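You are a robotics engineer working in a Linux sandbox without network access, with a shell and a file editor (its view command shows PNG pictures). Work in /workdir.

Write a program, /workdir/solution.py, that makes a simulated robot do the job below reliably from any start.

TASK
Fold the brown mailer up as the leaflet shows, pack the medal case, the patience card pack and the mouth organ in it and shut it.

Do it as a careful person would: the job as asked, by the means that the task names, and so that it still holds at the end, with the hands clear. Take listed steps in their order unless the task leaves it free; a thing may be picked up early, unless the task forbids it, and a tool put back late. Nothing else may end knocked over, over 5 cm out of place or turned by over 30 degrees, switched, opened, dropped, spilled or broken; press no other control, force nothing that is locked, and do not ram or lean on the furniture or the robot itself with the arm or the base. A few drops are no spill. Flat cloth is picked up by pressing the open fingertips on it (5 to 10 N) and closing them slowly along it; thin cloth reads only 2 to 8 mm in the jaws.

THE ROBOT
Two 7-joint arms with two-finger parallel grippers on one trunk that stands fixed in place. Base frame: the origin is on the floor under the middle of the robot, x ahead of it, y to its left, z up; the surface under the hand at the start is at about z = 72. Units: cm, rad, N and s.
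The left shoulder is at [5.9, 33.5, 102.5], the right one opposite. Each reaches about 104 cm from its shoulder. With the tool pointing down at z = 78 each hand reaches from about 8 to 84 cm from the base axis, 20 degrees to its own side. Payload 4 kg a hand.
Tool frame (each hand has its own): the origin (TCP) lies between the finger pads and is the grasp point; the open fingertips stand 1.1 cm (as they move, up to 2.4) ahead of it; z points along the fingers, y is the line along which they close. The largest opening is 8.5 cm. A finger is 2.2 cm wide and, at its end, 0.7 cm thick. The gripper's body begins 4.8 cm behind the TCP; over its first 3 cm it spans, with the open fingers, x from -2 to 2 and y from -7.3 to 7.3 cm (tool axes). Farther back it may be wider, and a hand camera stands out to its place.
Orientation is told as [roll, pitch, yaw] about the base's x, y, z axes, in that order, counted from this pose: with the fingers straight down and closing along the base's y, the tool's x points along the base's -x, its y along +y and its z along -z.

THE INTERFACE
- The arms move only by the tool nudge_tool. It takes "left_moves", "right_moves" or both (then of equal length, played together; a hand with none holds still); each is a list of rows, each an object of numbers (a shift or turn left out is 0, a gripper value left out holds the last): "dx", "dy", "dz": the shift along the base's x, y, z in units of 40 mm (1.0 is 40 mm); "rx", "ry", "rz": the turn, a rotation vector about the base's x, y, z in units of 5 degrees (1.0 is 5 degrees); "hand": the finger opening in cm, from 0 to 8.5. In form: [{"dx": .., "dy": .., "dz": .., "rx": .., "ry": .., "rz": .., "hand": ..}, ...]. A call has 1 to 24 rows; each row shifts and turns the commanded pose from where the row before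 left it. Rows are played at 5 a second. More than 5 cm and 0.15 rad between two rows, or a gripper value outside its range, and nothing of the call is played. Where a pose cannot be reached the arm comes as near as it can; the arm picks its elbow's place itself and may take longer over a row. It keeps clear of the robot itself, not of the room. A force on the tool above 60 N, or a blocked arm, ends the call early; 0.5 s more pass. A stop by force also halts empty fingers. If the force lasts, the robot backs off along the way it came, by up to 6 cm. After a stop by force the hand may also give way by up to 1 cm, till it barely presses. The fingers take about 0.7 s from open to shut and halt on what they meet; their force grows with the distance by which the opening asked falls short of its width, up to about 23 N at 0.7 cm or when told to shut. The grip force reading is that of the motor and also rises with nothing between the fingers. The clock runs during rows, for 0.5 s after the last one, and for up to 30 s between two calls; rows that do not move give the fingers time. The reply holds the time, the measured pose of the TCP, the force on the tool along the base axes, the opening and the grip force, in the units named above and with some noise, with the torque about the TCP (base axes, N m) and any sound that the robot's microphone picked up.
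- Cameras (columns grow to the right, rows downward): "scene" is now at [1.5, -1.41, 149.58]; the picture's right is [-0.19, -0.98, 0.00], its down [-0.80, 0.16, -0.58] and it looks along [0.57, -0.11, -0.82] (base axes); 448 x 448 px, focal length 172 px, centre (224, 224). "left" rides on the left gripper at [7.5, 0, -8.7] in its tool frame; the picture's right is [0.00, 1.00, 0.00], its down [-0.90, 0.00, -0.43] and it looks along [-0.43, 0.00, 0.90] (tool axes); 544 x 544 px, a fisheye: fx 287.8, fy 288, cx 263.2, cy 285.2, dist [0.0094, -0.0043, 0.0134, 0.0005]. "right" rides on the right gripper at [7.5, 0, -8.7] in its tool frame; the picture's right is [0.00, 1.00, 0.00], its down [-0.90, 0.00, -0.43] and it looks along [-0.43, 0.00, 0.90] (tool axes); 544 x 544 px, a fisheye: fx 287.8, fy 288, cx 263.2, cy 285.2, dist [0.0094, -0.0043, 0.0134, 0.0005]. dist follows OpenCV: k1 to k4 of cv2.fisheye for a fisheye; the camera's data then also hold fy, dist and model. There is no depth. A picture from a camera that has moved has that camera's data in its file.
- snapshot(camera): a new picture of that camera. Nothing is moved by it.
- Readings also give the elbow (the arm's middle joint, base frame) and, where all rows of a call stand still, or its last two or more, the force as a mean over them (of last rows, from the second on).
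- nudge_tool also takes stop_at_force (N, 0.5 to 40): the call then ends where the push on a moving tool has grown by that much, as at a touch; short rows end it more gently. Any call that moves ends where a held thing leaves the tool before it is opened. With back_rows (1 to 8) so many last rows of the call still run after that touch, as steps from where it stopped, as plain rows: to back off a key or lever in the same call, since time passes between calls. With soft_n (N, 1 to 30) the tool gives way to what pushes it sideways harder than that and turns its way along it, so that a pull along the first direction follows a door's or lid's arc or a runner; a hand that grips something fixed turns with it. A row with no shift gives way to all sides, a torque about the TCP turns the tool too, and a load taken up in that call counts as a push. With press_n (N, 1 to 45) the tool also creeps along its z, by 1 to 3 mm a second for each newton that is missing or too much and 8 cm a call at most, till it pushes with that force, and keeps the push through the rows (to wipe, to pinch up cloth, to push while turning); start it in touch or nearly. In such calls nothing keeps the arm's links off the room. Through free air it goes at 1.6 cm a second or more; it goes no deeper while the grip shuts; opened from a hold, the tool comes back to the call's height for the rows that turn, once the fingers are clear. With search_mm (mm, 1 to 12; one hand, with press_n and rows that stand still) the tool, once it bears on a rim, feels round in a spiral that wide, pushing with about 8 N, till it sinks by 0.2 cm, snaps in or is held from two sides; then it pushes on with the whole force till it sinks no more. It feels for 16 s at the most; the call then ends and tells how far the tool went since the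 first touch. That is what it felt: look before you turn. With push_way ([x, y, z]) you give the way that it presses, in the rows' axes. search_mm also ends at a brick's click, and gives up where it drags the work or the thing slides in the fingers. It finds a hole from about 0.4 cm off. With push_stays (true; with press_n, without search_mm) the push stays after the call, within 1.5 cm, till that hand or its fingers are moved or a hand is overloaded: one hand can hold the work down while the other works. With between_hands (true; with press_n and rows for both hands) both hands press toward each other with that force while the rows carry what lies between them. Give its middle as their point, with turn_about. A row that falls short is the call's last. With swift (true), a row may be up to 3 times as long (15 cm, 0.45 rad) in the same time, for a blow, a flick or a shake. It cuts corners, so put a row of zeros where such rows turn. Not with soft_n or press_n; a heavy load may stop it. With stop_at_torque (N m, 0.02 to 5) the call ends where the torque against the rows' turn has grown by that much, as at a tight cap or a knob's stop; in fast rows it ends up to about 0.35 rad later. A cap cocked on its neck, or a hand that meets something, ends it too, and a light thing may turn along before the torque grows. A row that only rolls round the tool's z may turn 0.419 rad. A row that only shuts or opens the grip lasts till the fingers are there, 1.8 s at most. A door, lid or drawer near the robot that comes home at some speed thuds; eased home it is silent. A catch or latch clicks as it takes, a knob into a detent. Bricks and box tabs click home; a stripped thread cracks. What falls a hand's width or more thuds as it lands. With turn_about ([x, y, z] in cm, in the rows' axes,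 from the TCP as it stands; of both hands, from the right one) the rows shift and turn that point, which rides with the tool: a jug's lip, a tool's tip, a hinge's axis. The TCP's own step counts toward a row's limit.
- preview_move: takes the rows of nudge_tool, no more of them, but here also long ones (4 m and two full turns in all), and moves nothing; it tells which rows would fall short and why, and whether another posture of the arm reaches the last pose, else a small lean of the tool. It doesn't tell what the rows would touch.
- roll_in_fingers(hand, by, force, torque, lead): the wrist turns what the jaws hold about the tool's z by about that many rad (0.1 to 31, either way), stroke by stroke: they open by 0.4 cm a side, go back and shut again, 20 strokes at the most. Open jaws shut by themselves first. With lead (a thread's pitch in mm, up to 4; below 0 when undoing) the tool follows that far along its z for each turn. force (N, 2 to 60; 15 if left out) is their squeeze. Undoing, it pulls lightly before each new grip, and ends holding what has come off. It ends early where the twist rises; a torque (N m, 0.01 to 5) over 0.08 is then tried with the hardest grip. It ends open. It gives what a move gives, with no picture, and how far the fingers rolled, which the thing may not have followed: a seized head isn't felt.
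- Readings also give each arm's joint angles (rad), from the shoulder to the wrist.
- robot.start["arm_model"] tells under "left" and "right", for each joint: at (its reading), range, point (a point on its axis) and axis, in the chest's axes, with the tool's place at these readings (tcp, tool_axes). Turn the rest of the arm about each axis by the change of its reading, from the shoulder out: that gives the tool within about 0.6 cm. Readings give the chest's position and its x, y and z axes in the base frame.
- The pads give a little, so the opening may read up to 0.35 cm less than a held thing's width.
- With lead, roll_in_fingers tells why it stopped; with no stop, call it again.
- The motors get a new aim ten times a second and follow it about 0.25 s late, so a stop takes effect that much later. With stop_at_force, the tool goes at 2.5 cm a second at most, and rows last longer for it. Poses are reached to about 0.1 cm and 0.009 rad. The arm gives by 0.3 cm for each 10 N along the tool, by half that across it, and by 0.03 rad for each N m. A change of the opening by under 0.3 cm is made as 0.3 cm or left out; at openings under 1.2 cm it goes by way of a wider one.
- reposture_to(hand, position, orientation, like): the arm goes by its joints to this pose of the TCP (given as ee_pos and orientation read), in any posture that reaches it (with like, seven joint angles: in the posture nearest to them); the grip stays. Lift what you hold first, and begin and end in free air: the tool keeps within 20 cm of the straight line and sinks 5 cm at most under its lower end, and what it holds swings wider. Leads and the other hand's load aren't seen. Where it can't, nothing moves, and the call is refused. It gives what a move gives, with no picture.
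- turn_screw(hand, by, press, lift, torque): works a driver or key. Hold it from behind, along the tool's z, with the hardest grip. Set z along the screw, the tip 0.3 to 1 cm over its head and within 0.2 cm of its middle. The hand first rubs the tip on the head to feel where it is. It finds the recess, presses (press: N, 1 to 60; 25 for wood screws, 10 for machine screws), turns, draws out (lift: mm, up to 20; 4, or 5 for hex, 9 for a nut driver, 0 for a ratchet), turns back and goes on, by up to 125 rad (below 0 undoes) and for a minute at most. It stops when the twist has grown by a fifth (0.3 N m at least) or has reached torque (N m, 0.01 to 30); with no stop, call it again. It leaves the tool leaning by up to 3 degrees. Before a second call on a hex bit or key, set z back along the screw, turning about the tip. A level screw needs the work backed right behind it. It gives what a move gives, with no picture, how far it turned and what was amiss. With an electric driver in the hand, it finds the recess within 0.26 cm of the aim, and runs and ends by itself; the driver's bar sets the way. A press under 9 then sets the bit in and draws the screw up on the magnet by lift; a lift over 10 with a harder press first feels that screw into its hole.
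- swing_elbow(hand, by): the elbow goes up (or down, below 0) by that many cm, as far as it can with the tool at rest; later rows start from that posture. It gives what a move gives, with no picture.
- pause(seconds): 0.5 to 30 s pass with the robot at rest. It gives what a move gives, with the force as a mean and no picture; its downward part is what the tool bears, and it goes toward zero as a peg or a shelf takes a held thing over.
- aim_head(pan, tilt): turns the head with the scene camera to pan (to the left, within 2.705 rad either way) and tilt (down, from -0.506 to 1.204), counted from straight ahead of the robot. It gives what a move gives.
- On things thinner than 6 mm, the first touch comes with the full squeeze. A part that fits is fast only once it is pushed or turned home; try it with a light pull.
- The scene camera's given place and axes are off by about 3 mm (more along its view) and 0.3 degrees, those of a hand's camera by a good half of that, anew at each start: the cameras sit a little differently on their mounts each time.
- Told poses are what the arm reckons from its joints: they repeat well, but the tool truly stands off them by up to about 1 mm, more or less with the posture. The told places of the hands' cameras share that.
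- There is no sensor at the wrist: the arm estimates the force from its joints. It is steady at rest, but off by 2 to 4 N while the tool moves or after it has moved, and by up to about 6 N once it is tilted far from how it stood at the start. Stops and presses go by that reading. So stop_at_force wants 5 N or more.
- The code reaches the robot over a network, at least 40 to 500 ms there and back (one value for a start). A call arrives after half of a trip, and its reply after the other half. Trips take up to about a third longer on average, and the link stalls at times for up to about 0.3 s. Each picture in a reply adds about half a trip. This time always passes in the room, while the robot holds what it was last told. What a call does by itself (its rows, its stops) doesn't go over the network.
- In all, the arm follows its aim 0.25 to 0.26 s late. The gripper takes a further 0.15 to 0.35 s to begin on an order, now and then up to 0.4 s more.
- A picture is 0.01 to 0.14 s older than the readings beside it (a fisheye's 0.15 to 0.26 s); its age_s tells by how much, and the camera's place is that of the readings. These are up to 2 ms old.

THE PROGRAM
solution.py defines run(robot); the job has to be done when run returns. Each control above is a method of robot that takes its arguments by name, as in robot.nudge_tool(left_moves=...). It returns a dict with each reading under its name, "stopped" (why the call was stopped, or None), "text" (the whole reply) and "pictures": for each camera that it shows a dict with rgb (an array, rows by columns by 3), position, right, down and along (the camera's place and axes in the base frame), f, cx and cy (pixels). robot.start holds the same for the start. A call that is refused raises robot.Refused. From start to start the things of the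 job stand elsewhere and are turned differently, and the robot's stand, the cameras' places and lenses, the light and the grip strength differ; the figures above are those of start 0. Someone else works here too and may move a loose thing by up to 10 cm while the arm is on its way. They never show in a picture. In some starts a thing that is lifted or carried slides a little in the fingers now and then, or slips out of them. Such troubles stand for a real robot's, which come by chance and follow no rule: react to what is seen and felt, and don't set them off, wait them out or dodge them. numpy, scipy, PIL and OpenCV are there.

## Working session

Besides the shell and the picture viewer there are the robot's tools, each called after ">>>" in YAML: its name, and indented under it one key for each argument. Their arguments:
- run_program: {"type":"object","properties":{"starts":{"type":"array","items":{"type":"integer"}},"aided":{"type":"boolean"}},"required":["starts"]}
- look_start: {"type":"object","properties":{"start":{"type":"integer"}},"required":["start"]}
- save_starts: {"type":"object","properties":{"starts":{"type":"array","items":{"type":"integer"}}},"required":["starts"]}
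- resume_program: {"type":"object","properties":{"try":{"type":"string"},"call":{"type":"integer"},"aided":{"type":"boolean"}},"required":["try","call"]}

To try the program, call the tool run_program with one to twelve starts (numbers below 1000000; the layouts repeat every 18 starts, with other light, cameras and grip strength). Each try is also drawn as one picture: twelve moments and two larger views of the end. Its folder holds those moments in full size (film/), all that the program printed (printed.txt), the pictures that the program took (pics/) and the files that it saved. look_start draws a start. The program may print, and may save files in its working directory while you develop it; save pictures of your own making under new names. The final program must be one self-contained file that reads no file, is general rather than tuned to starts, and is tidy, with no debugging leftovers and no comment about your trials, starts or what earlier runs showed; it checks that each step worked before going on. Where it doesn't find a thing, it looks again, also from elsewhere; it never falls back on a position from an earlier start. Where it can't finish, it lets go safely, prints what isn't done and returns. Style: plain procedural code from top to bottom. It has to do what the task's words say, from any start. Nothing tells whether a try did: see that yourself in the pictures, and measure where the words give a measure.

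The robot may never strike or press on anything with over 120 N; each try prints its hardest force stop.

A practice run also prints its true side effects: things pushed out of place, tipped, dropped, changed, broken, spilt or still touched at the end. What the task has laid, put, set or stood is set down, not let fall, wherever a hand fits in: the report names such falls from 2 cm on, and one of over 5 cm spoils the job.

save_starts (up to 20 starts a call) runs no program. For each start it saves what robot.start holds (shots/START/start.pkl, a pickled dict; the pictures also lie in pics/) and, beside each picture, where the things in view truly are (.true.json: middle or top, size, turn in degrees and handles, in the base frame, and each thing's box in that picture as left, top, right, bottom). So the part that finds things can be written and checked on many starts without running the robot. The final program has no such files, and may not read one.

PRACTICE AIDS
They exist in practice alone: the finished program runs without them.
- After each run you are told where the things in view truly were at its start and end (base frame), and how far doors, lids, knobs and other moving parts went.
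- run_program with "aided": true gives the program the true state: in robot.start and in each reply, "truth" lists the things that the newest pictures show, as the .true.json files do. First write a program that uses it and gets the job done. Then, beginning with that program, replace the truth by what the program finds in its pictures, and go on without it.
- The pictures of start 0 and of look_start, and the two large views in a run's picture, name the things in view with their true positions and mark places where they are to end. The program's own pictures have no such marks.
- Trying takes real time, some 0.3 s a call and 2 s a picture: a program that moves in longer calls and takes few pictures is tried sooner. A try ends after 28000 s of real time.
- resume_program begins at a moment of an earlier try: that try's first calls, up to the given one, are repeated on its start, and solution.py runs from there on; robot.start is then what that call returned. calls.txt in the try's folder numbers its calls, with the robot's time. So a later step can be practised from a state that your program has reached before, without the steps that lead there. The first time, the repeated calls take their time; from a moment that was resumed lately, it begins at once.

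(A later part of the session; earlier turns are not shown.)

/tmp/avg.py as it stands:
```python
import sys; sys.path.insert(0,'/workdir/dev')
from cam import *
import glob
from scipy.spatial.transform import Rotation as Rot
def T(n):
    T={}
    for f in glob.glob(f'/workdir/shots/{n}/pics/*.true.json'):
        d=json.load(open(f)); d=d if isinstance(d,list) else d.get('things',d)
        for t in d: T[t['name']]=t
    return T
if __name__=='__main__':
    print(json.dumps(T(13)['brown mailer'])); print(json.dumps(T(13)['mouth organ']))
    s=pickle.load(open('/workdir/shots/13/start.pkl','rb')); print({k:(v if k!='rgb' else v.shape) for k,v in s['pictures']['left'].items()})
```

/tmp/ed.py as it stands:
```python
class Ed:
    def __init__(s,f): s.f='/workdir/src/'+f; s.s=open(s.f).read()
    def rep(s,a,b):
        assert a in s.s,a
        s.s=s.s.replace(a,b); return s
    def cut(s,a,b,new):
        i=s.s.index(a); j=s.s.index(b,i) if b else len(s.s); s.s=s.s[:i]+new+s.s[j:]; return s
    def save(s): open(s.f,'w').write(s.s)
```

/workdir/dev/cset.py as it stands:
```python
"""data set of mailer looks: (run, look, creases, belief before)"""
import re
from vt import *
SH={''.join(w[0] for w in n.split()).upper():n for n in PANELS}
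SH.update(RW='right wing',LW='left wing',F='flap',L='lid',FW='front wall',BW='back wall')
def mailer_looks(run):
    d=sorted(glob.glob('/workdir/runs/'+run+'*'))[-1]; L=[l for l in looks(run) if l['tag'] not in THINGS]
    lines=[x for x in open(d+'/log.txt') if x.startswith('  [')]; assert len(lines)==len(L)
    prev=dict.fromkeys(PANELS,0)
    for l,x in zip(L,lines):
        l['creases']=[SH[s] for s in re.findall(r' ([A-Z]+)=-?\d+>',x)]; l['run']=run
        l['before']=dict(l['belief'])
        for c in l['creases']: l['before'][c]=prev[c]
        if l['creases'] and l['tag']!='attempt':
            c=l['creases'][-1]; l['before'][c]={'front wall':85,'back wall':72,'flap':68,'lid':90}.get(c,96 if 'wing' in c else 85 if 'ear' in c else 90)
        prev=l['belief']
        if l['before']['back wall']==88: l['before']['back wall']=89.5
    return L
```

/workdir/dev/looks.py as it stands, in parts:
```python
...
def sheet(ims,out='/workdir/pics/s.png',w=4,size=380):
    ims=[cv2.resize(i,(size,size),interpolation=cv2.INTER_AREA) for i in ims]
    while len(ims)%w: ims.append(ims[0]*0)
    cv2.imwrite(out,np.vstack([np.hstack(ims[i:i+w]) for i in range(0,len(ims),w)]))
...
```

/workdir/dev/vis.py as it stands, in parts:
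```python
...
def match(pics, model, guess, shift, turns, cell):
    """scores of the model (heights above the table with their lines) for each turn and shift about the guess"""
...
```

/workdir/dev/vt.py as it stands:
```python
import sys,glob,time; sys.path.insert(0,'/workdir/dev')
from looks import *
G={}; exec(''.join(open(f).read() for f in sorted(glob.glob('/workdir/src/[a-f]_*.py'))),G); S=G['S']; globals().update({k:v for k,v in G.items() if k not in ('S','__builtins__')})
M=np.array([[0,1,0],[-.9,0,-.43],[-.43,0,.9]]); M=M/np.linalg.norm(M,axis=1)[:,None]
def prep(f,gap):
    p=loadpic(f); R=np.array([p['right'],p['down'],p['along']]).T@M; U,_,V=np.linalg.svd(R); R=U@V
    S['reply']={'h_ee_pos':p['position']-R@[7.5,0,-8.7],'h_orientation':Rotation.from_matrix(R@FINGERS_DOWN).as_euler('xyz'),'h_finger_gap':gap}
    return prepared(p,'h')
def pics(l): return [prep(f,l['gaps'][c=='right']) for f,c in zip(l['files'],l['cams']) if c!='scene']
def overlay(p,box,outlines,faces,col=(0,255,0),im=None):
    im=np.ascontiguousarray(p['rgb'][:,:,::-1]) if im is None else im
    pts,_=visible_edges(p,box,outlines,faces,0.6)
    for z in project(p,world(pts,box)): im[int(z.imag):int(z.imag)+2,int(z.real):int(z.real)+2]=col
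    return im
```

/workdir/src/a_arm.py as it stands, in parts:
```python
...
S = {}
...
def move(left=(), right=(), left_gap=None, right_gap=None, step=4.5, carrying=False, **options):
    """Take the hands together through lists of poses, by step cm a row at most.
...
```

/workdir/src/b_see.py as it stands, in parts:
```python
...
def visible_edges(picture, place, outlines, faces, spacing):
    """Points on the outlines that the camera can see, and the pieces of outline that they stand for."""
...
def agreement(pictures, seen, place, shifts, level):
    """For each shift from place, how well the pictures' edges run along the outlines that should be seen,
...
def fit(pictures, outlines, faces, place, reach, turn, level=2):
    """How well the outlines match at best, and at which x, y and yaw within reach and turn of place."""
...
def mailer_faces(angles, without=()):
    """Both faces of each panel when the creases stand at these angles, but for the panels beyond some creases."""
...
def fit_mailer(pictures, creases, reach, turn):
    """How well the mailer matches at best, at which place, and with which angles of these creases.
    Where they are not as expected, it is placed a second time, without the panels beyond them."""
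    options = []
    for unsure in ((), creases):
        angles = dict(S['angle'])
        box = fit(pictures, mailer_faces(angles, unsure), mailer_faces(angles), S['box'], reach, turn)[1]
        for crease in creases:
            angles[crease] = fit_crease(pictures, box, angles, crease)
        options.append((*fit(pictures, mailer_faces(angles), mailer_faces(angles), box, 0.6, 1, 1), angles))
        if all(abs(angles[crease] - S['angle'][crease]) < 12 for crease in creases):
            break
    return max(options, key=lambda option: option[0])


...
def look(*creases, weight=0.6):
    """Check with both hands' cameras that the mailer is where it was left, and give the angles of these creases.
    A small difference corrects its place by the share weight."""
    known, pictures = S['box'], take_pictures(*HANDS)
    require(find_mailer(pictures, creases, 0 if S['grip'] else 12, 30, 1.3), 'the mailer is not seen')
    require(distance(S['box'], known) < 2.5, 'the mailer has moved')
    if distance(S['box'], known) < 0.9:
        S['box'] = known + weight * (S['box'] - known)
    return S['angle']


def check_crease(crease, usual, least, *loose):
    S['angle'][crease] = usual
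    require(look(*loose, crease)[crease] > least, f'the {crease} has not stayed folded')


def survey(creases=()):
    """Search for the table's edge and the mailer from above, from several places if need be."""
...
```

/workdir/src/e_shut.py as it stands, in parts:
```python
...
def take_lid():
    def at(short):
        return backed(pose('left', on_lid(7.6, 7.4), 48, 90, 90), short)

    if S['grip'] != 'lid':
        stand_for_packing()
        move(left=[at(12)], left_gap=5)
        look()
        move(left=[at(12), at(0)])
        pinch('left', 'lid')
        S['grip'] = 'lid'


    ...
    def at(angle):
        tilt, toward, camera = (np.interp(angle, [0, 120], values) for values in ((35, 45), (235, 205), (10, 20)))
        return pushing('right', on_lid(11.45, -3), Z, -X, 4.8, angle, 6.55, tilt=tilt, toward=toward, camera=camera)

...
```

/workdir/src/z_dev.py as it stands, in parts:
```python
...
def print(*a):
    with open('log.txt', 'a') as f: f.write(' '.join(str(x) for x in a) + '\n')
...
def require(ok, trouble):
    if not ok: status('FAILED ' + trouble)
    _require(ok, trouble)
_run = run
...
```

```bash
cd /workdir; cat > /tmp/cr6.py <<'E'
import sys; sys.path.insert(0,'/workdir/dev')
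from cset import *
ims=[]
for run,k,c in (('045_start3',28,'right wing'),('048',0,'back wall')):
    l=mailer_looks(run)[k]; P=pics(l); S['angle']=dict(l['before']); S['box']=np.array(l['guess']); S['angle'][c]=l['angle'][c]
    f=mailer_faces(S['angle']); m,box=fit(P,f,f,S['box'],2,6); print(m,box,l['box'])
    for b in (box,np.array(l['box'])):
      sc=[]
      for a in range(-6,115,4):
        g=mailer_faces({**S['angle'],c:a}); sc.append([(lambda m,px:(m[0]-.06)*px)(*agreement([p],[visible_edges(p,b,g,g,.7)],b,np.zeros((1,3)),1)) for p in P])
      sc=np.array(sc); print(*np.round(sc-sc.min(0)).astype(int).T,sep='\n')
    for p in P: ims.append(overlay(p,box,f,f))
    e=p['edges'][1]; h=np.uint8(np.dstack([(np.angle(e)/2/np.pi%1)*180,np.full(e.shape,255),np.clip(np.abs(e)*400,0,255)])); ims.append(cv2.cvtColor(h,cv2.COLOR_HSV2BGR))
sheet(ims,w=3,size=544)
E
python3 /tmp/cr6.py
```

```text
0.19392640893269586 [49.508 20.6    0.458] [49.5, 20.4, -1.1324274851176597e-14]
[10 15 15 12 11 11 11 10 12 11  9  8  7  7  7  7  6  6  5  4  3  3  2  3
  3  4  4  4  2  0  0]
[ 46  42  31  34  56  53   0   7  12  23  26  29  34  39  80  79  77  71
  65  66  75  84  94 100  95  84  69  55  51  50  48]
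[18 21 18 13 12 15 18 19 14 12 10  9  8  8  8  8  8  7  6  5  4  4  3  4
  4  4  5  5  4  1  0]
[ 51  45  37  47  64  39   0   9  13  24  25  19  26  29  68  60  54  49
  46  58  69  85  95 106 116 111  96  78  66  59  57]
0.12611375362641564 [ 54.4   28.12 311.67] [54.5, 27.8, 312.0]
[255 249 233 212 220 202 215 215 209 204 200 192 222 223 246 245 254 268
 250 242 224 268 313 270 373 170  92  83  99  19   0]
[ 41  41  72  76  47  51  46  53  33  39  33  39  51  63  72  64  58  49
  58  68  75  96 152 235 198 102  58  60  59  17   0]
[133 123  89  84  84  85  97  97  85  75  79  68  95  97 123 122 128 144
 133 126 118 101 150 148 234 120  18  58  49   0  61]
[  2   0  23  45  30  33  30  33  26  17  24  19  33  43  48  42  33  27
  33  48  57  55  72 123 185 125  72  53  40   6   1]
```

View /workdir/pics/s.png

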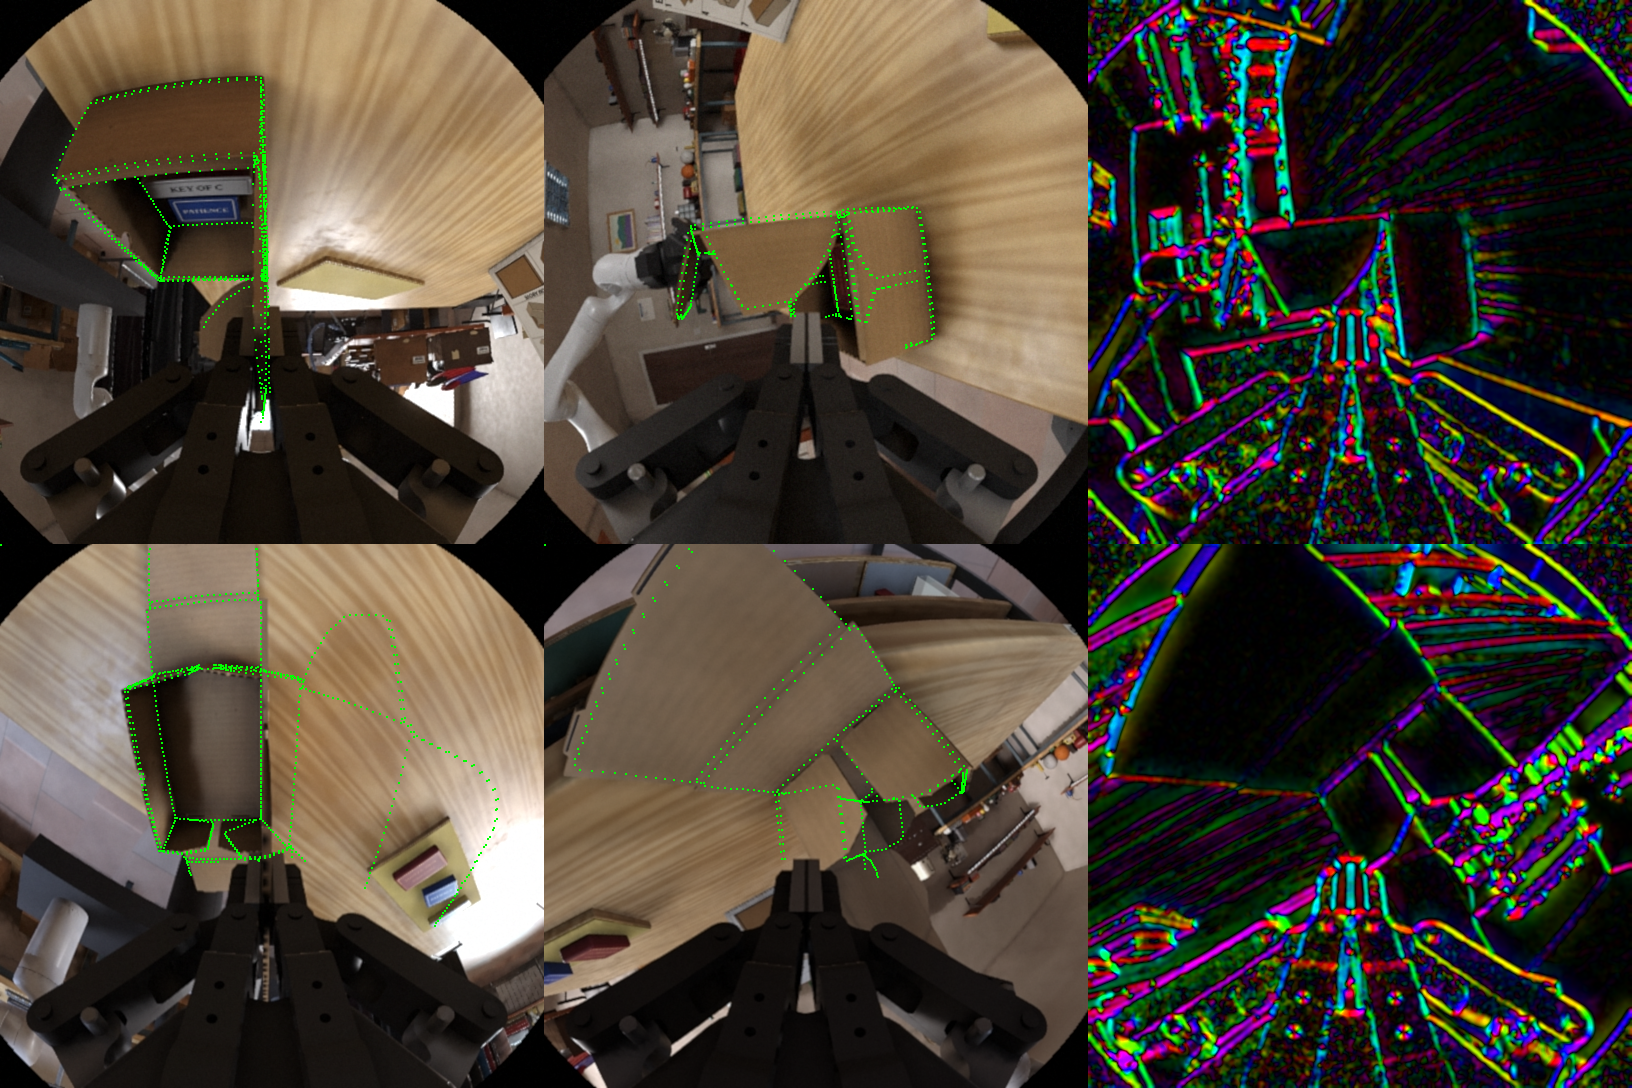

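```bash
cd /workdir; python3 - <<'E'
import sys; sys.path.insert(0,'/tmp')
from ed import Ed
e=Ed('b_see.py')
e.rep("S['angle'][crease]) < 12 for","S['angle'][crease]) < 20 for")
e.rep("""    require(look(*loose, crease)[crease] > least, f'the {crease} has not stayed folded')
""","""    look(*loose, crease)
    require(S['angle'][crease] > least, f'the {crease} has not stayed folded')
    S['angle'][crease] = usual
""")
e.rep("""        S['box'] = known + weight * (S['box'] - known)
    return S['angle']
""","""        S['box'] = known + weight * (S['box'] - known)
""")
e.rep("is where it was left, and give the angles of these creases.","is where it was left, and measure the angles of these creases.")
e.rep("def check_crease(crease, usual, least, *loose):\n","def check_crease(crease, usual, least, *loose):\n    \"\"\"See that a crease has stayed folded, and measure anew the loose ones.\"\"\"\n")
e.save()
E
grep -n "look(" src/[c-f]*.py | head -20
python3 - <<'E'
s=open('/workdir/dev/cset.py').read()
s=s.replace("        prev=l['belief']\n","        prev=l['belief']\n        for n,u in USUAL.items():\n            if l['before'][n]>60 and l['before'][n]!=90 and n not in l['creases']: l['before'][n]=u\n")
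s=s.replace("def mailer_looks","USUAL={'left outer wall':90,'right outer wall':90,'flap':68,'left wing':96,'right wing':96}\ndef mailer_looks")
open('/workdir/dev/cset.py','w').write(s)
E
cd dev; (python3 evalm.py 045_start7 > /tmp/a.txt & python3 evalm.py 045_start3  > /tmp/b.txt; wait); cat /tmp/a.txt /tmp/b.txt
```

```text
src/c_fold.py:131:        look()
src/c_fold.py:165:    look('front wall')
src/c_fold.py:268:    look()
src/c_fold.py:287:        look()
src/d_pack.py:94:    look(weight=0)
src/d_pack.py:97:    look()
src/d_pack.py:125:        look()
src/e_shut.py:16:        look()
src/e_shut.py:88:    look(weight=0.3)
045_start7 1 find_blank [0.3 0.5 0.3] [0.15 0.15] {} 21
045_start7 2 shove [ 0.4  0.4 -0.1] [0.16 0.16] {} 24
045_start7 18 take_front_wall [ 0.5 -0.2  0.2] [0.25] {} 2
045_start7 38 attempt [-0.   0.2 -2.5] [0.24] {'left wing': (92, 71)} 2
045_start7 39 fold_wing [0.5 0.3 0.6] [0.25] {'left wing': (94, 91)} 2
045_start7 40 tuck_lid [ 0.3  0.8 -1. ] [0.4] {} 1
045_start7 42 mean [ 0.07  0.18 -0.35] sd [0.25 0.2  0.69]
045_start3 0 find_blank [0.5 0.4 0.5] [0.02 0.14] {} 20
045_start3 1 find_blank [0.4 0.4 0.2] [0.16 0.16] {} 21
045_start3 2 shove [ 0.6  0.4 -0.2] [0.16 0.16] {} 23
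045_start3 3 shove [ 0.5  0.3 -0.8] [0.17 0.17] {} 21
045_start3 26 take_lid [0.  0.8 0.3] [0.24] {} 2
045_start3 27 fold_flap [0.1 0.6 1.1] [0.22] {'flap': (69, 81)} 2
045_start3 28 fold_wing [ 0.2  0.6 -0.1] [0.24] {'right wing': (99, 86)} 4
045_start3 29 attempt [-0.   0.3 -1.8] [0.19 0.19] {'right wing': (99, 81)} 32
045_start3 30 take_lid [-0.2  0.7 -0.5] [0.28] {} 2
045_start3 31 fold_wing [0.  0.6 0.6] [0.22] {'right wing': (99, 92)} 2
045_start3 32 attempt [ 0.2  0.2 -1.7] [0.19 0.19] {'right wing': (99, 84)} 24
045_start3 33 take_lid [-0.1  0.9  0.3] [0.3] {} 0
045_start3 34 fold_wing [0.1 0.6 0.4] [0.23] {'right wing': (99, 87)} 1
045_start3 35 attempt [ 0.3  0.2 -0.9] [0.21] {'right wing': (99, 81)} 2
045_start3 36 take_lid [-0.1  0.7  0.1] [0.29] {} 0
045_start3 37 fold_wing [0.3 0.6 0.5] [0.22] {'right wing': (99, 98)} 1
045_start3 39 attempt [0.9 0.1 0.2] [0.19 0.19] {'left wing': (92, 74)} 6
045_start3 41 tuck_lid [0.5 0.5 0. ] [0.38] {} 0
045_start3 42 tuck_lid [-0.1  0.6 -0.1] [0.25] {'lid': (91, 93)} 1
045_start3 43 mean [ 0.14  0.24 -0.11] sd [0.24 0.31 0.58]
```

```bash
cd /workdir; python3 - <<'E'
import sys; sys.path.insert(0,'/tmp')
from ed import Ed
e=Ed('e_shut.py'); e.rep("""        look()
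        move(left=[at(12), at(0)])""","""        look(weight=0.3)
        move(left=[at(12), at(0)])"""); e.save()
E
cat > lq <<'E'
#!/usr/bin/env python3
"""only the odd lines of the last n logs"""
import sys,glob,re,os
os.system('date')
for d in sorted(glob.glob('/workdir/runs/*'))[-int(sys.argv[1]):]:
    print('==',d[14:],open(d+'/calls.txt').read().split('\n')[-2])
    for x in open(d+'/log.txt'):
        x=x.rstrip(); m=re.match(r'  \[(\w+)\] (\d+)s (\[.*?\]) was (\S+) saw (\S+) m ([. \d]+)(.*)',x)
        if m:
            was,saw=[[float(v) for v in m[i].split(',')] for i in (4,5)]; big=lambda e,l:(e[0]**2+e[1]**2)**.5>l or abs(e[2])>2.5
            ang=[(n,int(a),int(b)) for n,a,b in re.findall(r'(\w+)=(-?\d+)>(-?\d+)',m[7]) if 'OW' not in n or int(b)<80]
            if not(big(saw,.75) or big(was,.75) and m[1] not in('find_blank','shove') and not (m[1]=='tuck_lid' and ang) or any(abs(a-b)>11 for n,a,b in ang) or max(map(float,m[6].split()))<.115 or 'UNSEEN' in x or any(('E' in n and a<79) or (n in('LW','RW') and a<91) or (n=='L' and a<89) for n,a,b in ang)): continue
        m=re.match(r'   (\S+) (\w+) (\[.*?\]) (\S+) tilt (\S+) m(\S+) off (\S+),(\S+),(\S+) z',x)
        if m and float(m[6])>.26 and abs(float(m[7]))<.5 and abs(float(m[8]))<(.8 if m[1]=='slid_' else .5) and abs(float(m[9]))<4: continue
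        if x.startswith('NOTE lock_side_wall') and "['heard: click, click']" in x or x.startswith('edge') or x.startswith('NOTE put_in ["stopped in row 9'): continue
        print(x[:230].replace('-0.0','0'))
E
chmod +x lq; ./mk <<'E'
_run(robot)
E
python3 dev/dry3.py 7 | tail -1
```

```text
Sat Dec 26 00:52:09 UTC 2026
The mailer is folded, packed and shut.
```

>>> run_program:
  starts: [0,1,2,4,5,6]
  aided: true

```text
start 0: the program ran to its end; ended at 631 s after 301 calls; force stops 0; side effects: none; picture: runs/049_start0/film.png
truly, at the start (base frame, cm): brown mailer middle [55.8, 19.7, 72.1], turned -115.0 degrees; medal case middle [66.9, -11.5, 74.0], turned -7.0 degrees; brown mailer inside top [56.1, 19.5, 72.3], turned -115.0 degrees; patience card pack middle [65.9, -21.3, 74.0], turned -21.0 degrees; mouth organ middle [63.6, -30.5, 74.1], turned -5.0 degrees; brown mailer front wall middle [47.1, 23.8, 72.1], turned to 0.0 degrees (shut 90.0, open 0.0); yellow job board middle [65.4, -21.2, 72.6], turned -11.0 degrees; brown mailer right front ear middle [42.1, 12.7, 72.1], turned to -0.0 degrees (shut 90.0, open 0.0); brown mailer left front ear middle [52.4, 34.7, 72.1], turned to -0.0 degrees (shut 90.0, open 0.0); brown mailer right outer wall middle [50.0, 7.5, 72.1], turned to -0.0 degrees (shut 90.0, open 0.0); brown mailer back wall middle [64.4, 15.6, 72.1], turned to -0.0 degrees (shut 90.0, open 0.0); brown mailer left outer wall middle [61.5, 31.9, 72.1], turned to -0.0 degrees (shut 90.0, open 0.0); brown mailer right wall top middle [48.3, 3.9, 72.1], turned to 0.0 degrees (shut 90.0, open 0.0); brown mailer right back ear middle [59.1, 4.7, 72.1], turned to 0.0 degrees (shut 90.0, open 0.0); brown mailer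 left wall top middle [63.2, 35.5, 72.1], turned to 0.0 degrees (shut 90.0, open 0.0); brown mailer left back ear middle [69.4, 26.7, 72.1], turned to 0.0 degrees (shut 90.0, open 0.0)
truly, at the end (base frame, cm): brown mailer lid middle [48.1, 19.8, 79.3], turned to 91.0 degrees (shut 90.0, open 0.0); brown mailer right wall top middle [47.9, 10.3, 79.5], turned to 77.8 degrees (shut 90.0, open 0.0); brown mailer left wall top middle [48.3, 29.4, 79.5], turned to 81.8 degrees (shut 90.0, open 0.0); brown mailer tuck flap middle [42.4, 19.9, 75.8], turned to 88.7 degrees (shut 90.0, open 0.0); brown mailer front wall middle [42.1, 20.0, 75.8], turned to 89.5 degrees (shut 90.0, open 0.0); brown mailer back wall middle [53.9, 19.7, 75.8], turned to 90.8 degrees (shut 90.0, open 0.0); brown mailer right inner wall middle [47.9, 10.7, 76.0], turned to 101.5 degrees (shut 90.0, open 0.0); brown mailer left inner wall middle [48.2, 29.0, 76.0], turned to 97.6 degrees (shut 90.0, open 0.0); brown mailer right outer wall middle [47.9, 10.0, 75.8], turned to 89.7 degrees (shut 90.0, open 0.0); brown mailer left outer wall middle [48.3, 29.7, 75.8], turned to 89.7 degrees (shut 90.0, open 0.0); yellow job board middle [65.4, -21.2, 72.6], turned -11.0 degrees
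truly, parts that move: brown mailer front wall turns from 90 (shut) to 0 (open) degrees: 0 at the start, 0 to 144.4 on the way, 89.5 at the end; brown mailer right front ear turns from 90 (shut) to 0 (open) degrees: -0 at the start, -21.4 to 146.2 on the way, 89.5 at the end; brown mailer left front ear turns from 90 (shut) to 0 (open) degrees: -0 at the start, -21.4 to 147.7 on the way, 89.5 at the end; brown mailer right outer wall turns from 90 (shut) to 0 (open) degrees: -0 at the start, -0 to 90 on the way, 89.7 at the end; brown mailer back wall turns from 90 (shut) to 0 (open) degrees: -0 at the start, -0 to 134.4 on the way, 90.8 at the end; brown mailer left outer wall turns from 90 (shut) to 0 (open) degrees: -0 at the start, -9.5 to 90 on the way, 89.7 at the end; brown mailer right wall top turns from 90 (shut) to 0 (open) degrees: 0 at the start, 0 to 85.2 on the way, 77.8 at the end; brown mailer right back ear turns from 90 (shut) to 0 (open) degrees: 0 at the start, -0.5 to 143.8 on the way, 89.5 at the end

start 1: the program ran to its end; ended at 730 s after 269 calls; force stops 1, the hardest at 60 N; side effects: none; picture: runs/049_start1/film.png
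truly, at the start (base frame, cm): brown mailer middle [60.1, 22.2, 72.1], turned -80.0 degrees; medal case middle [70.7, -26.1, 74.0], turned -113.0 degrees; brown mailer inside top [60.5, 22.2, 72.3], turned -80.0 degrees; patience card pack middle [61.6, -22.4, 74.0], turned -127.0 degrees; mouth organ middle [53.4, -17.6, 74.1], turned -111.0 degrees; brown mailer front wall middle [50.7, 20.5, 72.1], turned to 0.0 degrees (shut 90.0, open 0.0); yellow job board middle [61.8, -21.9, 72.6], turned -117.0 degrees; brown mailer left front ear middle [48.7, 32.5, 72.1], turned to -0.0 degrees (shut 90.0, open 0.0); brown mailer right front ear middle [52.9, 8.6, 72.1], turned to -0.0 degrees (shut 90.0, open 0.0); brown mailer left outer wall middle [57.7, 35.5, 72.1], turned to -0.0 degrees (shut 90.0, open 0.0); brown mailer right outer wall middle [62.4, 8.9, 72.1], turned to -0.0 degrees (shut 90.0, open 0.0); brown mailer left wall top middle [57.0, 39.4, 72.1], turned to 0.0 degrees (shut 90.0, open 0.0); brown mailer back wall middle [69.5, 23.9, 72.1], turned to -0.0 degrees (shut 90.0, open 0.0); brown mailer right wall top middle [63.1, 5.0, 72.1], turned to 0.0 degrees (shut 90.0, open 0.0); brown mailer left inner wall middle [56.3, 43.3, 72.1], turned to 0.0 degrees (shut 90.0, open 0.0); brown mailer left back ear middle [67.2, 35.8, 72.1], turned to 0.0 degrees (shut 90.0, open 0.0)
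truly, at the end (base frame, cm): brown mailer middle [54.1, 28.3, 72.1], turned 45.0 degrees; medal case middle [70.7, -26.1, 74.0], turned -113.0 degrees; brown mailer inside top [53.8, 28.6, 72.3], turned 45.0 degrees; patience card pack middle [61.6, -22.4, 74.0], turned -127.0 degrees; mouth organ middle [53.4, -17.6, 74.1], turned -111.0 degrees; brown mailer tuck flap middle [49.5, 32.9, 94.2], turned to 0.7 degrees (shut 90.0, open 0.0); brown mailer lid middle [49.7, 32.7, 85.2], turned to -0.2 degrees (shut 90.0, open 0.0); brown mailer right lid wing middle [57.8, 40.8, 85.2], turned to 0.2 degrees (shut 90.0, open 0.0); brown mailer left lid wing middle [41.6, 24.7, 85.2], turned to -0.8 degrees (shut 90.0, open 0.0); brown mailer back wall middle [49.9, 32.5, 75.8], turned to 88.3 degrees (shut 90.0, open 0.0); brown mailer right wall top middle [60.9, 35.0, 79.5], turned to 81.0 degrees (shut 90.0, open 0.0); brown mailer right inner wall middle [60.6, 34.8, 76.0], turned to 98.4 degrees (shut 90.0, open 0.0); brown mailer right outer wall middle [61.1, 35.3, 75.8], turned to 89.7 degrees (shut 90.0, open 0.0); yellow job board middle [61.8, -21.9, 72.6], turned -117.0 degrees; brown mailer left inner wall middle [46.5, 20.6, 79.2], turned to 63.7 degrees (shut 90.0, open 0.0); brown mailer right front ear middle [63.1, 32.7, 75.7], turned to 89.5 degrees (shut 90.0, open 0.0)
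truly, parts that move: brown mailer front wall turns from 90 (shut) to 0 (open) degrees: 0 at the start, 0 to 145.7 on the way, 90.1 at the end; brown mailer left front ear turns from 90 (shut) to 0 (open) degrees: -0 at the start, -24.9 to 146.2 on the way, 86.8 at the end; brown mailer right front ear turns from 90 (shut) to 0 (open) degrees: -0 at the start, -24.9 to 151.2 on the way, 89.5 at the end; brown mailer left outer wall turns from 90 (shut) to 0 (open) degrees: -0 at the start, -7.6 to 90.6 on the way, 50.3 at the end; brown mailer right outer wall turns from 90 (shut) to 0 (open) degrees: -0 at the start, -0 to 90.2 on the way, 89.7 at the end; brown mailer left wall top turns from 90 (shut) to 0 (open) degrees: 0 at the start, 0 to 98.6 on the way, 53.8 at the end; brown mailer back wall turns from 90 (shut) to 0 (open) degrees: -0 at the start, -0 to 134.3 on the way, 88.3 at the end; brown mailer right wall top turns from 90 (shut) to 0 (open) degrees: 0 at the start, 0 to 96.5 on the way, 81 at the end

start 2: the program ran to its end; ended at 572 s after 271 calls; force stops 0; side effects: none; picture: runs/049_start2/film.png
truly, at the start (base frame, cm): brown mailer middle [56.1, 18.8, 72.1], turned -73.0 degrees; medal case middle [69.9, -18.7, 74.0], turned -53.0 degrees; brown mailer inside top [56.4, 18.9, 72.3], turned -73.0 degrees; patience card pack middle [62.2, -24.8, 74.0], turned -67.0 degrees; mouth organ middle [54.0, -29.6, 74.1], turned -51.0 degrees; brown mailer front wall middle [47.0, 16.0, 72.1], turned to 0.0 degrees (shut 90.0, open 0.0); yellow job board middle [61.9, -24.4, 72.6], turned -57.0 degrees; brown mailer left front ear middle [43.5, 27.6, 72.1], turned to -0.0 degrees (shut 90.0, open 0.0); brown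 mailer left outer wall middle [52.0, 31.7, 72.1], turned to -0.0 degrees (shut 90.0, open 0.0); brown mailer right front ear middle [50.7, 4.4, 72.1], turned to -0.0 degrees (shut 90.0, open 0.0); brown mailer back wall middle [65.2, 21.7, 72.1], turned to -0.0 degrees (shut 90.0, open 0.0); brown mailer right outer wall middle [60.1, 5.9, 72.1], turned to -0.0 degrees (shut 90.0, open 0.0); brown mailer left wall top middle [50.9, 35.5, 72.1], turned to 0.0 degrees (shut 90.0, open 0.0); brown mailer left back ear middle [61.4, 33.2, 72.1], turned to 0.0 degrees (shut 90.0, open 0.0); brown mailer right wall top middle [61.3, 2.1, 72.1], turned to 0.0 degrees (shut 90.0, open 0.0); brown mailer right back ear middle [68.7, 10.0, 72.1], turned to 0.0 degrees (shut 90.0, open 0.0)
truly, at the end (base frame, cm): brown mailer lid middle [48.0, 20.2, 79.3], turned to 90.7 degrees (shut 90.0, open 0.0); brown mailer left wall top middle [48.0, 29.7, 79.5], turned to 82.1 degrees (shut 90.0, open 0.0); brown mailer right wall top middle [48.0, 10.7, 79.5], turned to 82.6 degrees (shut 90.0, open 0.0); brown mailer tuck flap middle [42.4, 20.2, 75.9], turned to 88.9 degrees (shut 90.0, open 0.0); brown mailer front wall middle [42.1, 20.2, 75.8], turned to 89.6 degrees (shut 90.0, open 0.0); brown mailer back wall middle [53.8, 20.2, 75.8], turned to 90.7 degrees (shut 90.0, open 0.0); brown mailer left inner wall middle [48.0, 29.4, 75.9], turned to 97.2 degrees (shut 90.0, open 0.0); brown mailer right inner wall middle [48.0, 11.1, 75.9], turned to 96.8 degrees (shut 90.0, open 0.0); brown mailer left outer wall middle [48.0, 30.1, 75.8], turned to 89.7 degrees (shut 90.0, open 0.0); brown mailer right outer wall middle [48.0, 10.4, 75.8], turned to 89.7 degrees (shut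 90.0, open 0.0); yellow job board middle [61.9, -24.4, 72.6], turned -57.0 degrees
truly, parts that move: brown mailer front wall turns from 90 (shut) to 0 (open) degrees: 0 at the start, 0 to 147.1 on the way, 89.6 at the end; brown mailer left front ear turns from 90 (shut) to 0 (open) degrees: -0 at the start, -27.9 to 146.6 on the way, 89.5 at the end; brown mailer left outer wall turns from 90 (shut) to 0 (open) degrees: -0 at the start, -0.1 to 90.2 on the way, 89.7 at the end; brown mailer right front ear turns from 90 (shut) to 0 (open) degrees: -0 at the start, -27.9 to 150.4 on the way, 89.5 at the end; brown mailer back wall turns from 90 (shut) to 0 (open) degrees: -0 at the start, -0 to 134.3 on the way, 90.7 at the end; brown mailer right outer wall turns from 90 (shut) to 0 (open) degrees: -0 at the start, -0 to 90 on the way, 89.7 at the end; brown mailer left wall top turns from 90 (shut) to 0 (open) degrees: 0 at the start, 0 to 99.2 on the way, 82.1 at the end; brown mailer left back ear turns from 90 (shut) to 0 (open) degrees: 0 at the start, -0.3 to 141.8 on the way, 89.5 at the end

start 4: the program ran to its end; ended at 591 s after 272 calls; force stops 0; side effects: none; picture: runs/049_start4/film.png
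truly, at the start (base frame, cm): brown mailer middle [59.3, 19.5, 72.1], turned -110.0 degrees; medal case middle [62.9, -16.1, 74.0], turned 38.0 degrees; brown mailer inside top [59.6, 19.4, 72.3], turned -110.0 degrees; patience card pack middle [69.1, -23.8, 74.0], turned 24.0 degrees; mouth organ middle [74.0, -31.9, 74.1], turned 40.0 degrees; brown mailer front wall middle [50.3, 22.7, 72.1], turned to 0.0 degrees (shut 90.0, open 0.0); brown mailer right front ear middle [46.3, 11.3, 72.1], turned to -0.0 degrees (shut 90.0, open 0.0); brown mailer right outer wall middle [54.7, 6.8, 72.1], turned to -0.0 degrees (shut 90.0, open 0.0); yellow job board middle [68.7, -24.0, 72.6], turned 34.0 degrees; brown mailer right wall top middle [53.4, 3.0, 72.1], turned to 0.0 degrees (shut 90.0, open 0.0); brown mailer right inner wall middle [52.0, -0.7, 72.1], turned to 0.0 degrees (shut 90.0, open 0.0); brown mailer back wall middle [68.3, 16.3, 72.1], turned to -0.0 degrees (shut 90.0, open 0.0); brown mailer right back ear middle [64.0, 4.9, 72.1], turned to 0.0 degrees (shut 90.0, open 0.0); brown mailer left front ear middle [54.5, 34.1, 72.1], turned to -0.0 degrees (shut 90.0, open 0.0); brown mailer left outer wall middle [63.8, 32.2, 72.1], turned to -0.0 degrees (shut 90.0, open 0.0); brown mailer left back ear middle [72.2, 27.7, 72.1], turned to 0.0 degrees (shut 90.0, open 0.0)
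truly, at the end (base frame, cm): brown mailer lid middle [47.8, 20.3, 79.3], turned to 91.1 degrees (shut 90.0, open 0.0); brown mailer left wall top middle [47.6, 29.8, 79.5], turned to 82.2 degrees (shut 90.0, open 0.0); brown mailer right wall top middle [47.7, 10.8, 79.5], turned to 80.7 degrees (shut 90.0, open 0.0); brown mailer tuck flap middle [42.1, 20.3, 75.8], turned to 88.5 degrees (shut 90.0, open 0.0); brown mailer front wall middle [41.7, 20.3, 75.8], turned to 89.8 degrees (shut 90.0, open 0.0); brown mailer left lid wing middle [47.8, 28.8, 76.6], turned to 94.4 degrees (shut 90.0, open 0.0); brown mailer back wall middle [53.5, 20.3, 75.8], turned to 90.5 degrees (shut 90.0, open 0.0); brown mailer left inner wall middle [47.6, 29.4, 75.9], turned to 97.2 degrees (shut 90.0, open 0.0); brown mailer right inner wall middle [47.7, 11.1, 76.0], turned to 98.7 degrees (shut 90.0, open 0.0); brown mailer left outer wall middle [47.6, 30.1, 75.8], turned to 89.7 degrees (shut 90.0, open 0.0); brown mailer right outer wall middle [47.7, 10.4, 75.8], turned to 89.7 degrees (shut 90.0, open 0.0); yellow job board middle [68.7, -24.0, 72.6], turned 34.0 degrees
truly, parts that move: brown mailer front wall turns from 90 (shut) to 0 (open) degrees: 0 at the start, 0 to 146.2 on the way, 89.8 at the end; brown mailer right front ear turns from 90 (shut) to 0 (open) degrees: -0 at the start, -26.5 to 147.2 on the way, 89.5 at the end; brown mailer right outer wall turns from 90 (shut) to 0 (open) degrees: -0 at the start, -0 to 90 on the way, 89.7 at the end; brown mailer right wall top turns from 90 (shut) to 0 (open) degrees: 0 at the start, 0 to 94.6 on the way, 80.7 at the end; brown mailer right inner wall turns from 90 (shut) to 0 (open) degrees: 0 at the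 start, 0 to 109.6 on the way, 98.7 at the end; brown mailer back wall turns from 90 (shut) to 0 (open) degrees: -0 at the start, -0 to 134.5 on the way, 90.5 at the end; brown mailer right back ear turns from 90 (shut) to 0 (open) degrees: 0 at the start, -0.5 to 144 on the way, 89.5 at the end; brown mailer left front ear turns from 90 (shut) to 0 (open) degrees: -0 at the start, -26.5 to 148.3 on the way, 89.5 at the end

start 5: the program ran to its end; ended at 616 s after 270 calls; force stops 0; side effects: none; picture: runs/049_start5/film.png
truly, at the start (base frame, cm): brown mailer middle [54.1, 14.7, 72.1], turned -62.0 degrees; medal case middle [66.9, -33.2, 74.0], turned 130.0 degrees; brown mailer inside top [54.4, 14.9, 72.3], turned -62.0 degrees; patience card pack middle [74.3, -26.7, 74.0], turned 116.0 degrees; mouth organ middle [82.2, -21.4, 74.1], turned 132.0 degrees; brown mailer left outer wall middle [47.6, 26.5, 72.1], turned to -0.0 degrees (shut 90.0, open 0.0); brown mailer front wall middle [45.7, 10.1, 72.1], turned to 0.0 degrees (shut 90.0, open 0.0); brown mailer back wall middle [62.5, 19.2, 72.1], turned to -0.0 degrees (shut 90.0, open 0.0); brown mailer left front ear middle [40.0, 20.9, 72.1], turned to -0.0 degrees (shut 90.0, open 0.0); brown mailer left back ear middle [56.6, 29.8, 72.1], turned to 0.0 degrees (shut 90.0, open 0.0); brown mailer left wall top middle [45.7, 30.1, 72.1], turned to 0.0 degrees (shut 90.0, open 0.0); brown mailer left inner wall middle [43.9, 33.5, 72.1], turned to 0.0 degrees (shut 90.0, open 0.0); brown mailer right outer wall middle [60.5, 2.8, 72.1], turned to -0.0 degrees (shut 90.0, open 0.0); brown mailer right front ear middle [51.6, -0.5, 72.1], turned to -0.0 degrees (shut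 90.0, open 0.0); brown mailer right back ear middle [68.1, 8.5, 72.1], turned to 0.0 degrees (shut 90.0, open 0.0); brown mailer lid middle [70.7, 23.7, 72.1], turned to -0.0 degrees (shut 90.0, open 0.0)
truly, at the end (base frame, cm): brown mailer lid middle [48.7, 20.1, 79.3], turned to 91.4 degrees (shut 90.0, open 0.0); brown mailer left wall top middle [48.7, 29.6, 79.5], turned to 81.4 degrees (shut 90.0, open 0.0); brown mailer right wall top middle [48.4, 10.5, 79.5], turned to 81.8 degrees (shut 90.0, open 0.0); brown mailer tuck flap middle [42.9, 20.1, 75.8], turned to 88.3 degrees (shut 90.0, open 0.0); brown mailer front wall middle [42.6, 20.1, 75.8], turned to 90.1 degrees (shut 90.0, open 0.0); brown mailer left lid wing middle [48.9, 28.6, 76.6], turned to 93.5 degrees (shut 90.0, open 0.0); brown mailer back wall middle [54.4, 20.0, 75.8], turned to 90.2 degrees (shut 90.0, open 0.0); brown mailer left inner wall middle [48.7, 29.2, 76.0], turned to 98.0 degrees (shut 90.0, open 0.0); brown mailer right inner wall middle [48.4, 10.9, 76.0], turned to 97.6 degrees (shut 90.0, open 0.0); brown mailer left outer wall middle [48.7, 29.9, 75.8], turned to 89.7 degrees (shut 90.0, open 0.0); brown mailer right outer wall middle [48.4, 10.2, 75.8], turned to 89.7 degrees (shut 90.0, open 0.0); yellow job board middle [74.6, -27.1, 72.6], turned 126.0 degrees
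truly, parts that move: brown mailer left outer wall turns from 90 (shut) to 0 (open) degrees: -0 at the start, -0.1 to 90 on the way, 89.7 at the end; brown mailer front wall turns from 90 (shut) to 0 (open) degrees: 0 at the start, 0 to 147.1 on the way, 90.1 at the end; brown mailer back wall turns from 90 (shut) to 0 (open) degrees: -0 at the start, -0 to 134.3 on the way, 90.2 at the end; brown mailer left front ear turns from 90 (shut) to 0 (open) degrees: -0 at the start, -27.9 to 147.2 on the way, 89.5 at the end; brown mailer left back ear turns from 90 (shut) to 0 (open) degrees: 0 at the start, -0.3 to 142.6 on the way, 89.5 at the end; brown mailer left wall top turns from 90 (shut) to 0 (open) degrees: 0 at the start, 0 to 98.6 on the way, 81.4 at the end; brown mailer left inner wall turns from 90 (shut) to 0 (open) degrees: 0 at the start, 0 to 110.2 on the way, 98 at the end; brown mailer right outer wall turns from 90 (shut) to 0 (open) degrees: -0 at the start, -0 to 90.3 on the way, 89.7 at the end

start 6: the program ran to its end; ended at 645 s after 271 calls; force stops 0; side effects: none; picture: runs/049_start6/film.png
truly, at the start (base frame, cm): brown mailer middle [56.1, 18.4, 72.1], turned -53.0 degrees; medal case middle [59.3, -23.2, 74.0], turned 93.0 degrees; brown mailer inside top [56.4, 18.6, 72.3], turned -53.0 degrees; patience card pack middle [69.2, -22.6, 74.0], turned 79.0 degrees; mouth organ middle [78.7, -23.3, 74.1], turned 95.0 degrees; brown mailer front wall middle [48.5, 12.6, 72.1], turned to 0.0 degrees (shut 90.0, open 0.0); brown mailer left front ear middle [41.3, 22.4, 72.1], turned to -0.0 degrees (shut 90.0, open 0.0); yellow job board middle [69.2, -23.1, 72.6], turned 89.0 degrees; brown mailer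 left outer wall middle [48.0, 29.2, 72.1], turned to -0.0 degrees (shut 90.0, open 0.0); brown mailer right front ear middle [55.8, 3.0, 72.1], turned to -0.0 degrees (shut 90.0, open 0.0); brown mailer back wall middle [63.7, 24.1, 72.1], turned to -0.0 degrees (shut 90.0, open 0.0); brown mailer right outer wall middle [64.2, 7.6, 72.1], turned to -0.0 degrees (shut 90.0, open 0.0); brown mailer left wall top middle [45.6, 32.3, 72.1], turned to 0.0 degrees (shut 90.0, open 0.0); brown mailer left back ear middle [56.3, 33.7, 72.1], turned to 0.0 degrees (shut 90.0, open 0.0); brown mailer right wall top middle [66.6, 4.4, 72.1], turned to 0.0 degrees (shut 90.0, open 0.0); brown mailer right back ear middle [70.9, 14.3, 72.1], turned to 0.0 degrees (shut 90.0, open 0.0)
truly, at the end (base frame, cm): brown mailer lid middle [48.4, 20.3, 79.3], turned to 91.4 degrees (shut 90.0, open 0.0); brown mailer left wall top middle [48.2, 29.8, 79.5], turned to 81.6 degrees (shut 90.0, open 0.0); brown mailer right wall top middle [48.3, 10.8, 79.5], turned to 81.6 degrees (shut 90.0, open 0.0); brown mailer tuck flap middle [42.7, 20.2, 75.8], turned to 88.3 degrees (shut 90.0, open 0.0); brown mailer front wall middle [42.4, 20.2, 75.8], turned to 90.0 degrees (shut 90.0, open 0.0); brown mailer back wall middle [54.1, 20.3, 75.8], turned to 90.2 degrees (shut 90.0, open 0.0); brown mailer left inner wall middle [48.2, 29.4, 76.0], turned to 97.8 degrees (shut 90.0, open 0.0); brown mailer right inner wall middle [48.3, 11.1, 76.0], turned to 97.8 degrees (shut 90.0, open 0.0); brown mailer left outer wall middle [48.2, 30.1, 75.8], turned to 89.7 degrees (shut 90.0, open 0.0); brown mailer right outer wall middle [48.3, 10.4, 75.8], turned to 89.7 degrees (shut 90.0, open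 0.0); yellow job board middle [69.2, -23.1, 72.6], turned 89.0 degrees
truly, parts that move: brown mailer front wall turns from 90 (shut) to 0 (open) degrees: 0 at the start, 0 to 147.2 on the way, 90 at the end; brown mailer left front ear turns from 90 (shut) to 0 (open) degrees: -0 at the start, -27.9 to 148.4 on the way, 89.5 at the end; brown mailer left outer wall turns from 90 (shut) to 0 (open) degrees: -0 at the start, -0.1 to 90.2 on the way, 89.7 at the end; brown mailer right front ear turns from 90 (shut) to 0 (open) degrees: -0 at the start, -27.9 to 147 on the way, 89.5 at the end; brown mailer back wall turns from 90 (shut) to 0 (open) degrees: -0 at the start, -0 to 134.4 on the way, 90.2 at the end; brown mailer right outer wall turns from 90 (shut) to 0 (open) degrees: -0 at the start, -0 to 89.9 on the way, 89.7 at the end; brown mailer left wall top turns from 90 (shut) to 0 (open) degrees: 0 at the start, 0 to 98.4 on the way, 81.6 at the end; brown mailer left back ear turns from 90 (shut) to 0 (open) degrees: 0 at the start, -0.4 to 143.1 on the way, 89.5 at the end
```

```bash
cd /workdir; ./lq 6
```

```text
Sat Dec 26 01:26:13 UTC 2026
== 049_start0 301 631.3 s snapshot
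  [fold_ear] 173s [58.4, 27.7, 135.0] was 0,1.0,0 saw -0.2,-0.6,-0 m .22 BW=72>70 LBE=14>13
FAILED the left back ear has not stayed folded t=173 |l e[0,0,0] F[-1,0,2] g0.3 |r e[0,0,0] F[0,0,-6] g0
Try 1 failed: the left back ear has not stayed folded.
  [attempt] 215s [58.4, 27.7, 135.0] was -0.2,-0.6,-0 saw -0.9,0,-1 m .15 .15 BW=72>70 LBE=14>8
  [take_front_wall] 241s [58.4, 27.7, 135.0] was -0.9,0,-1 saw -0.3,-0.5,-0 m .20 .20
The mailer is folded, packed and shut.
== 049_start1 269 729.9 s reposture_to
  [fold_ear] 185s [57.5, 27.1, 136.0] was 0.1,0.2,-1 saw -0.1,-0.2,0 m .24 BW=72>74 LBE=10>8
FAILED the left back ear has not stayed folded t=185 |l e[0,0,0] F[-1,-3,6] g0.3 |r e[0,0,0] F[0,3,0] g0
Try 1 failed: the left back ear has not stayed folded.
NOTE free_hands ['right hand out of reach, approached as far as the arm can: row 2 (row 2: joint 4 at its end (1 is at the shoulder); short by 0.9 c']
  [attempt] 222s [57.5, 27.2, 136.0] was -0.1,0,-0 saw 0.2,0.1,-1 m .18 .18 BW=72>74 LBE=10>15
FAILED a side wall has not clicked home t=410 |l e[0,-0.1,0] F[0,1,1] g0.3 |r e[0,0,0] F[-1,2,0] g0
Try 1 failed: a side wall has not clicked home.
  [attempt] 436s [53.8, 27.9, 135.0] was 0.2,-0.1,0 saw 0,0.1,-0 m .26 BW=88>88 LOW=0>94 LWT=69>13 LIW=109>102
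BIG lock_side_wall t=504 |l e[0.9,1.5,0.1] F[15,18,2] g0.5 |r e[1.1,1.6,0.9] F[-20,-29,36] g0
BIG lock_side_wall t=509 |l e[1.0,1.6,0.3] F[18,20,0] g0.6 |r e[0.2,-0.8,2.3] F[-21,-23,31] g2.6
FAILED a side wall has not clicked home t=515 |l e[0.1,-0.1,0.2] F[0,-1,5] g0.3 |r e[0.6,-0.7,0.3] F[-1,3,0] g0
Try 2 failed: a side wall has not clicked home.
  [attempt] 542s [55.3, 29.5, 135.0] was 0,2.1,0 saw 0,0.2,-0 m .26 BW=88>88 LOW=0>56 LWT=54>15 LIW=64>100
BIG lock_side_wall t=609 |l e[0.6,1.3,0] F[12,19,1] g0.4 |r e[1.6,1.4,1.8] F[-15,-29,46] g0
NOTE lock_side_wall ['stopped in row 1 (right hand): the force on the tool passed its limit at 60 N (the readings are from after the stop); the commande']
Try 3 failed: stopped in row 1 (right hand): the force on the tool passed its limit at 60 N (the readings are from after the stop); the commanded pose is now the measured one.
  [attempt] 636s [54.5, 29.5, 135.0] was -0.5,1.6,0 saw 0,0.1,-1 m .25 BW=88>88 LOW=0>53 LWT=53>13 LIW=53>100
BIG lock_side_wall t=698 |l e[0.6,1.4,0] F[13,19,0] g0.4 |r e[1.5,1.7,1.7] F[-15,-29,46] g0
BIG lock_side_wall t=703 |l e[0.7,1.4,0] F[14,19,0] g0.5 |r e[0,-2.0,3.4] F[-19,-27,46] g2.5
FAILED a side wall has not clicked home t=709 |l e[0,0.1,0] F[-1,0,1] g0.3 |r e[0.6,-0.7,0.3] F[0,2,-1] g0
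Try 4 failed: a side wall has not clicked home.
Stopped: four tries have failed. Not done: the left side wall, packing the medal case, packing the patience card pack, packing the mouth organ, the flap, the right wing, the left wing, shutting the lid.
== 049_start2 271 571.6 s snapshot
   slid_ medal [48.9, 21.2, 83.0] 0.0 tilt 18 m0.44 off -0.1,0.8,0 z10.0
   <gene patie [62.2, -24.8, 74.0] -67.0 tilt 0 m0.51 off 0.0,0.5,-0 z1.2
   <gene mouth [54.0, -29.6, 74.1] -51.0 tilt 0 m0.38 off 0,0.5,-0 z1.2
The mailer is folded, packed and shut.
== 049_start4 272 591.3 s snapshot
  [fold_flap] 506s [49.1, 20.2, 0] was -0.3,0.1,-0 saw -0.7,0.1,-0 m .18 F=68>55
The mailer is folded, packed and shut.
== 049_start5 270 615.3 s snapshot
  [fold_flap] 538s [49.4, 20.1, 0.0] was -0.2,-0.1,-0 saw -0.1,0,-1 m .20 F=68>80
The mailer is folded, packed and shut.
== 049_start6 271 645.1 s snapshot
The mailer is folded, packed and shut.
```

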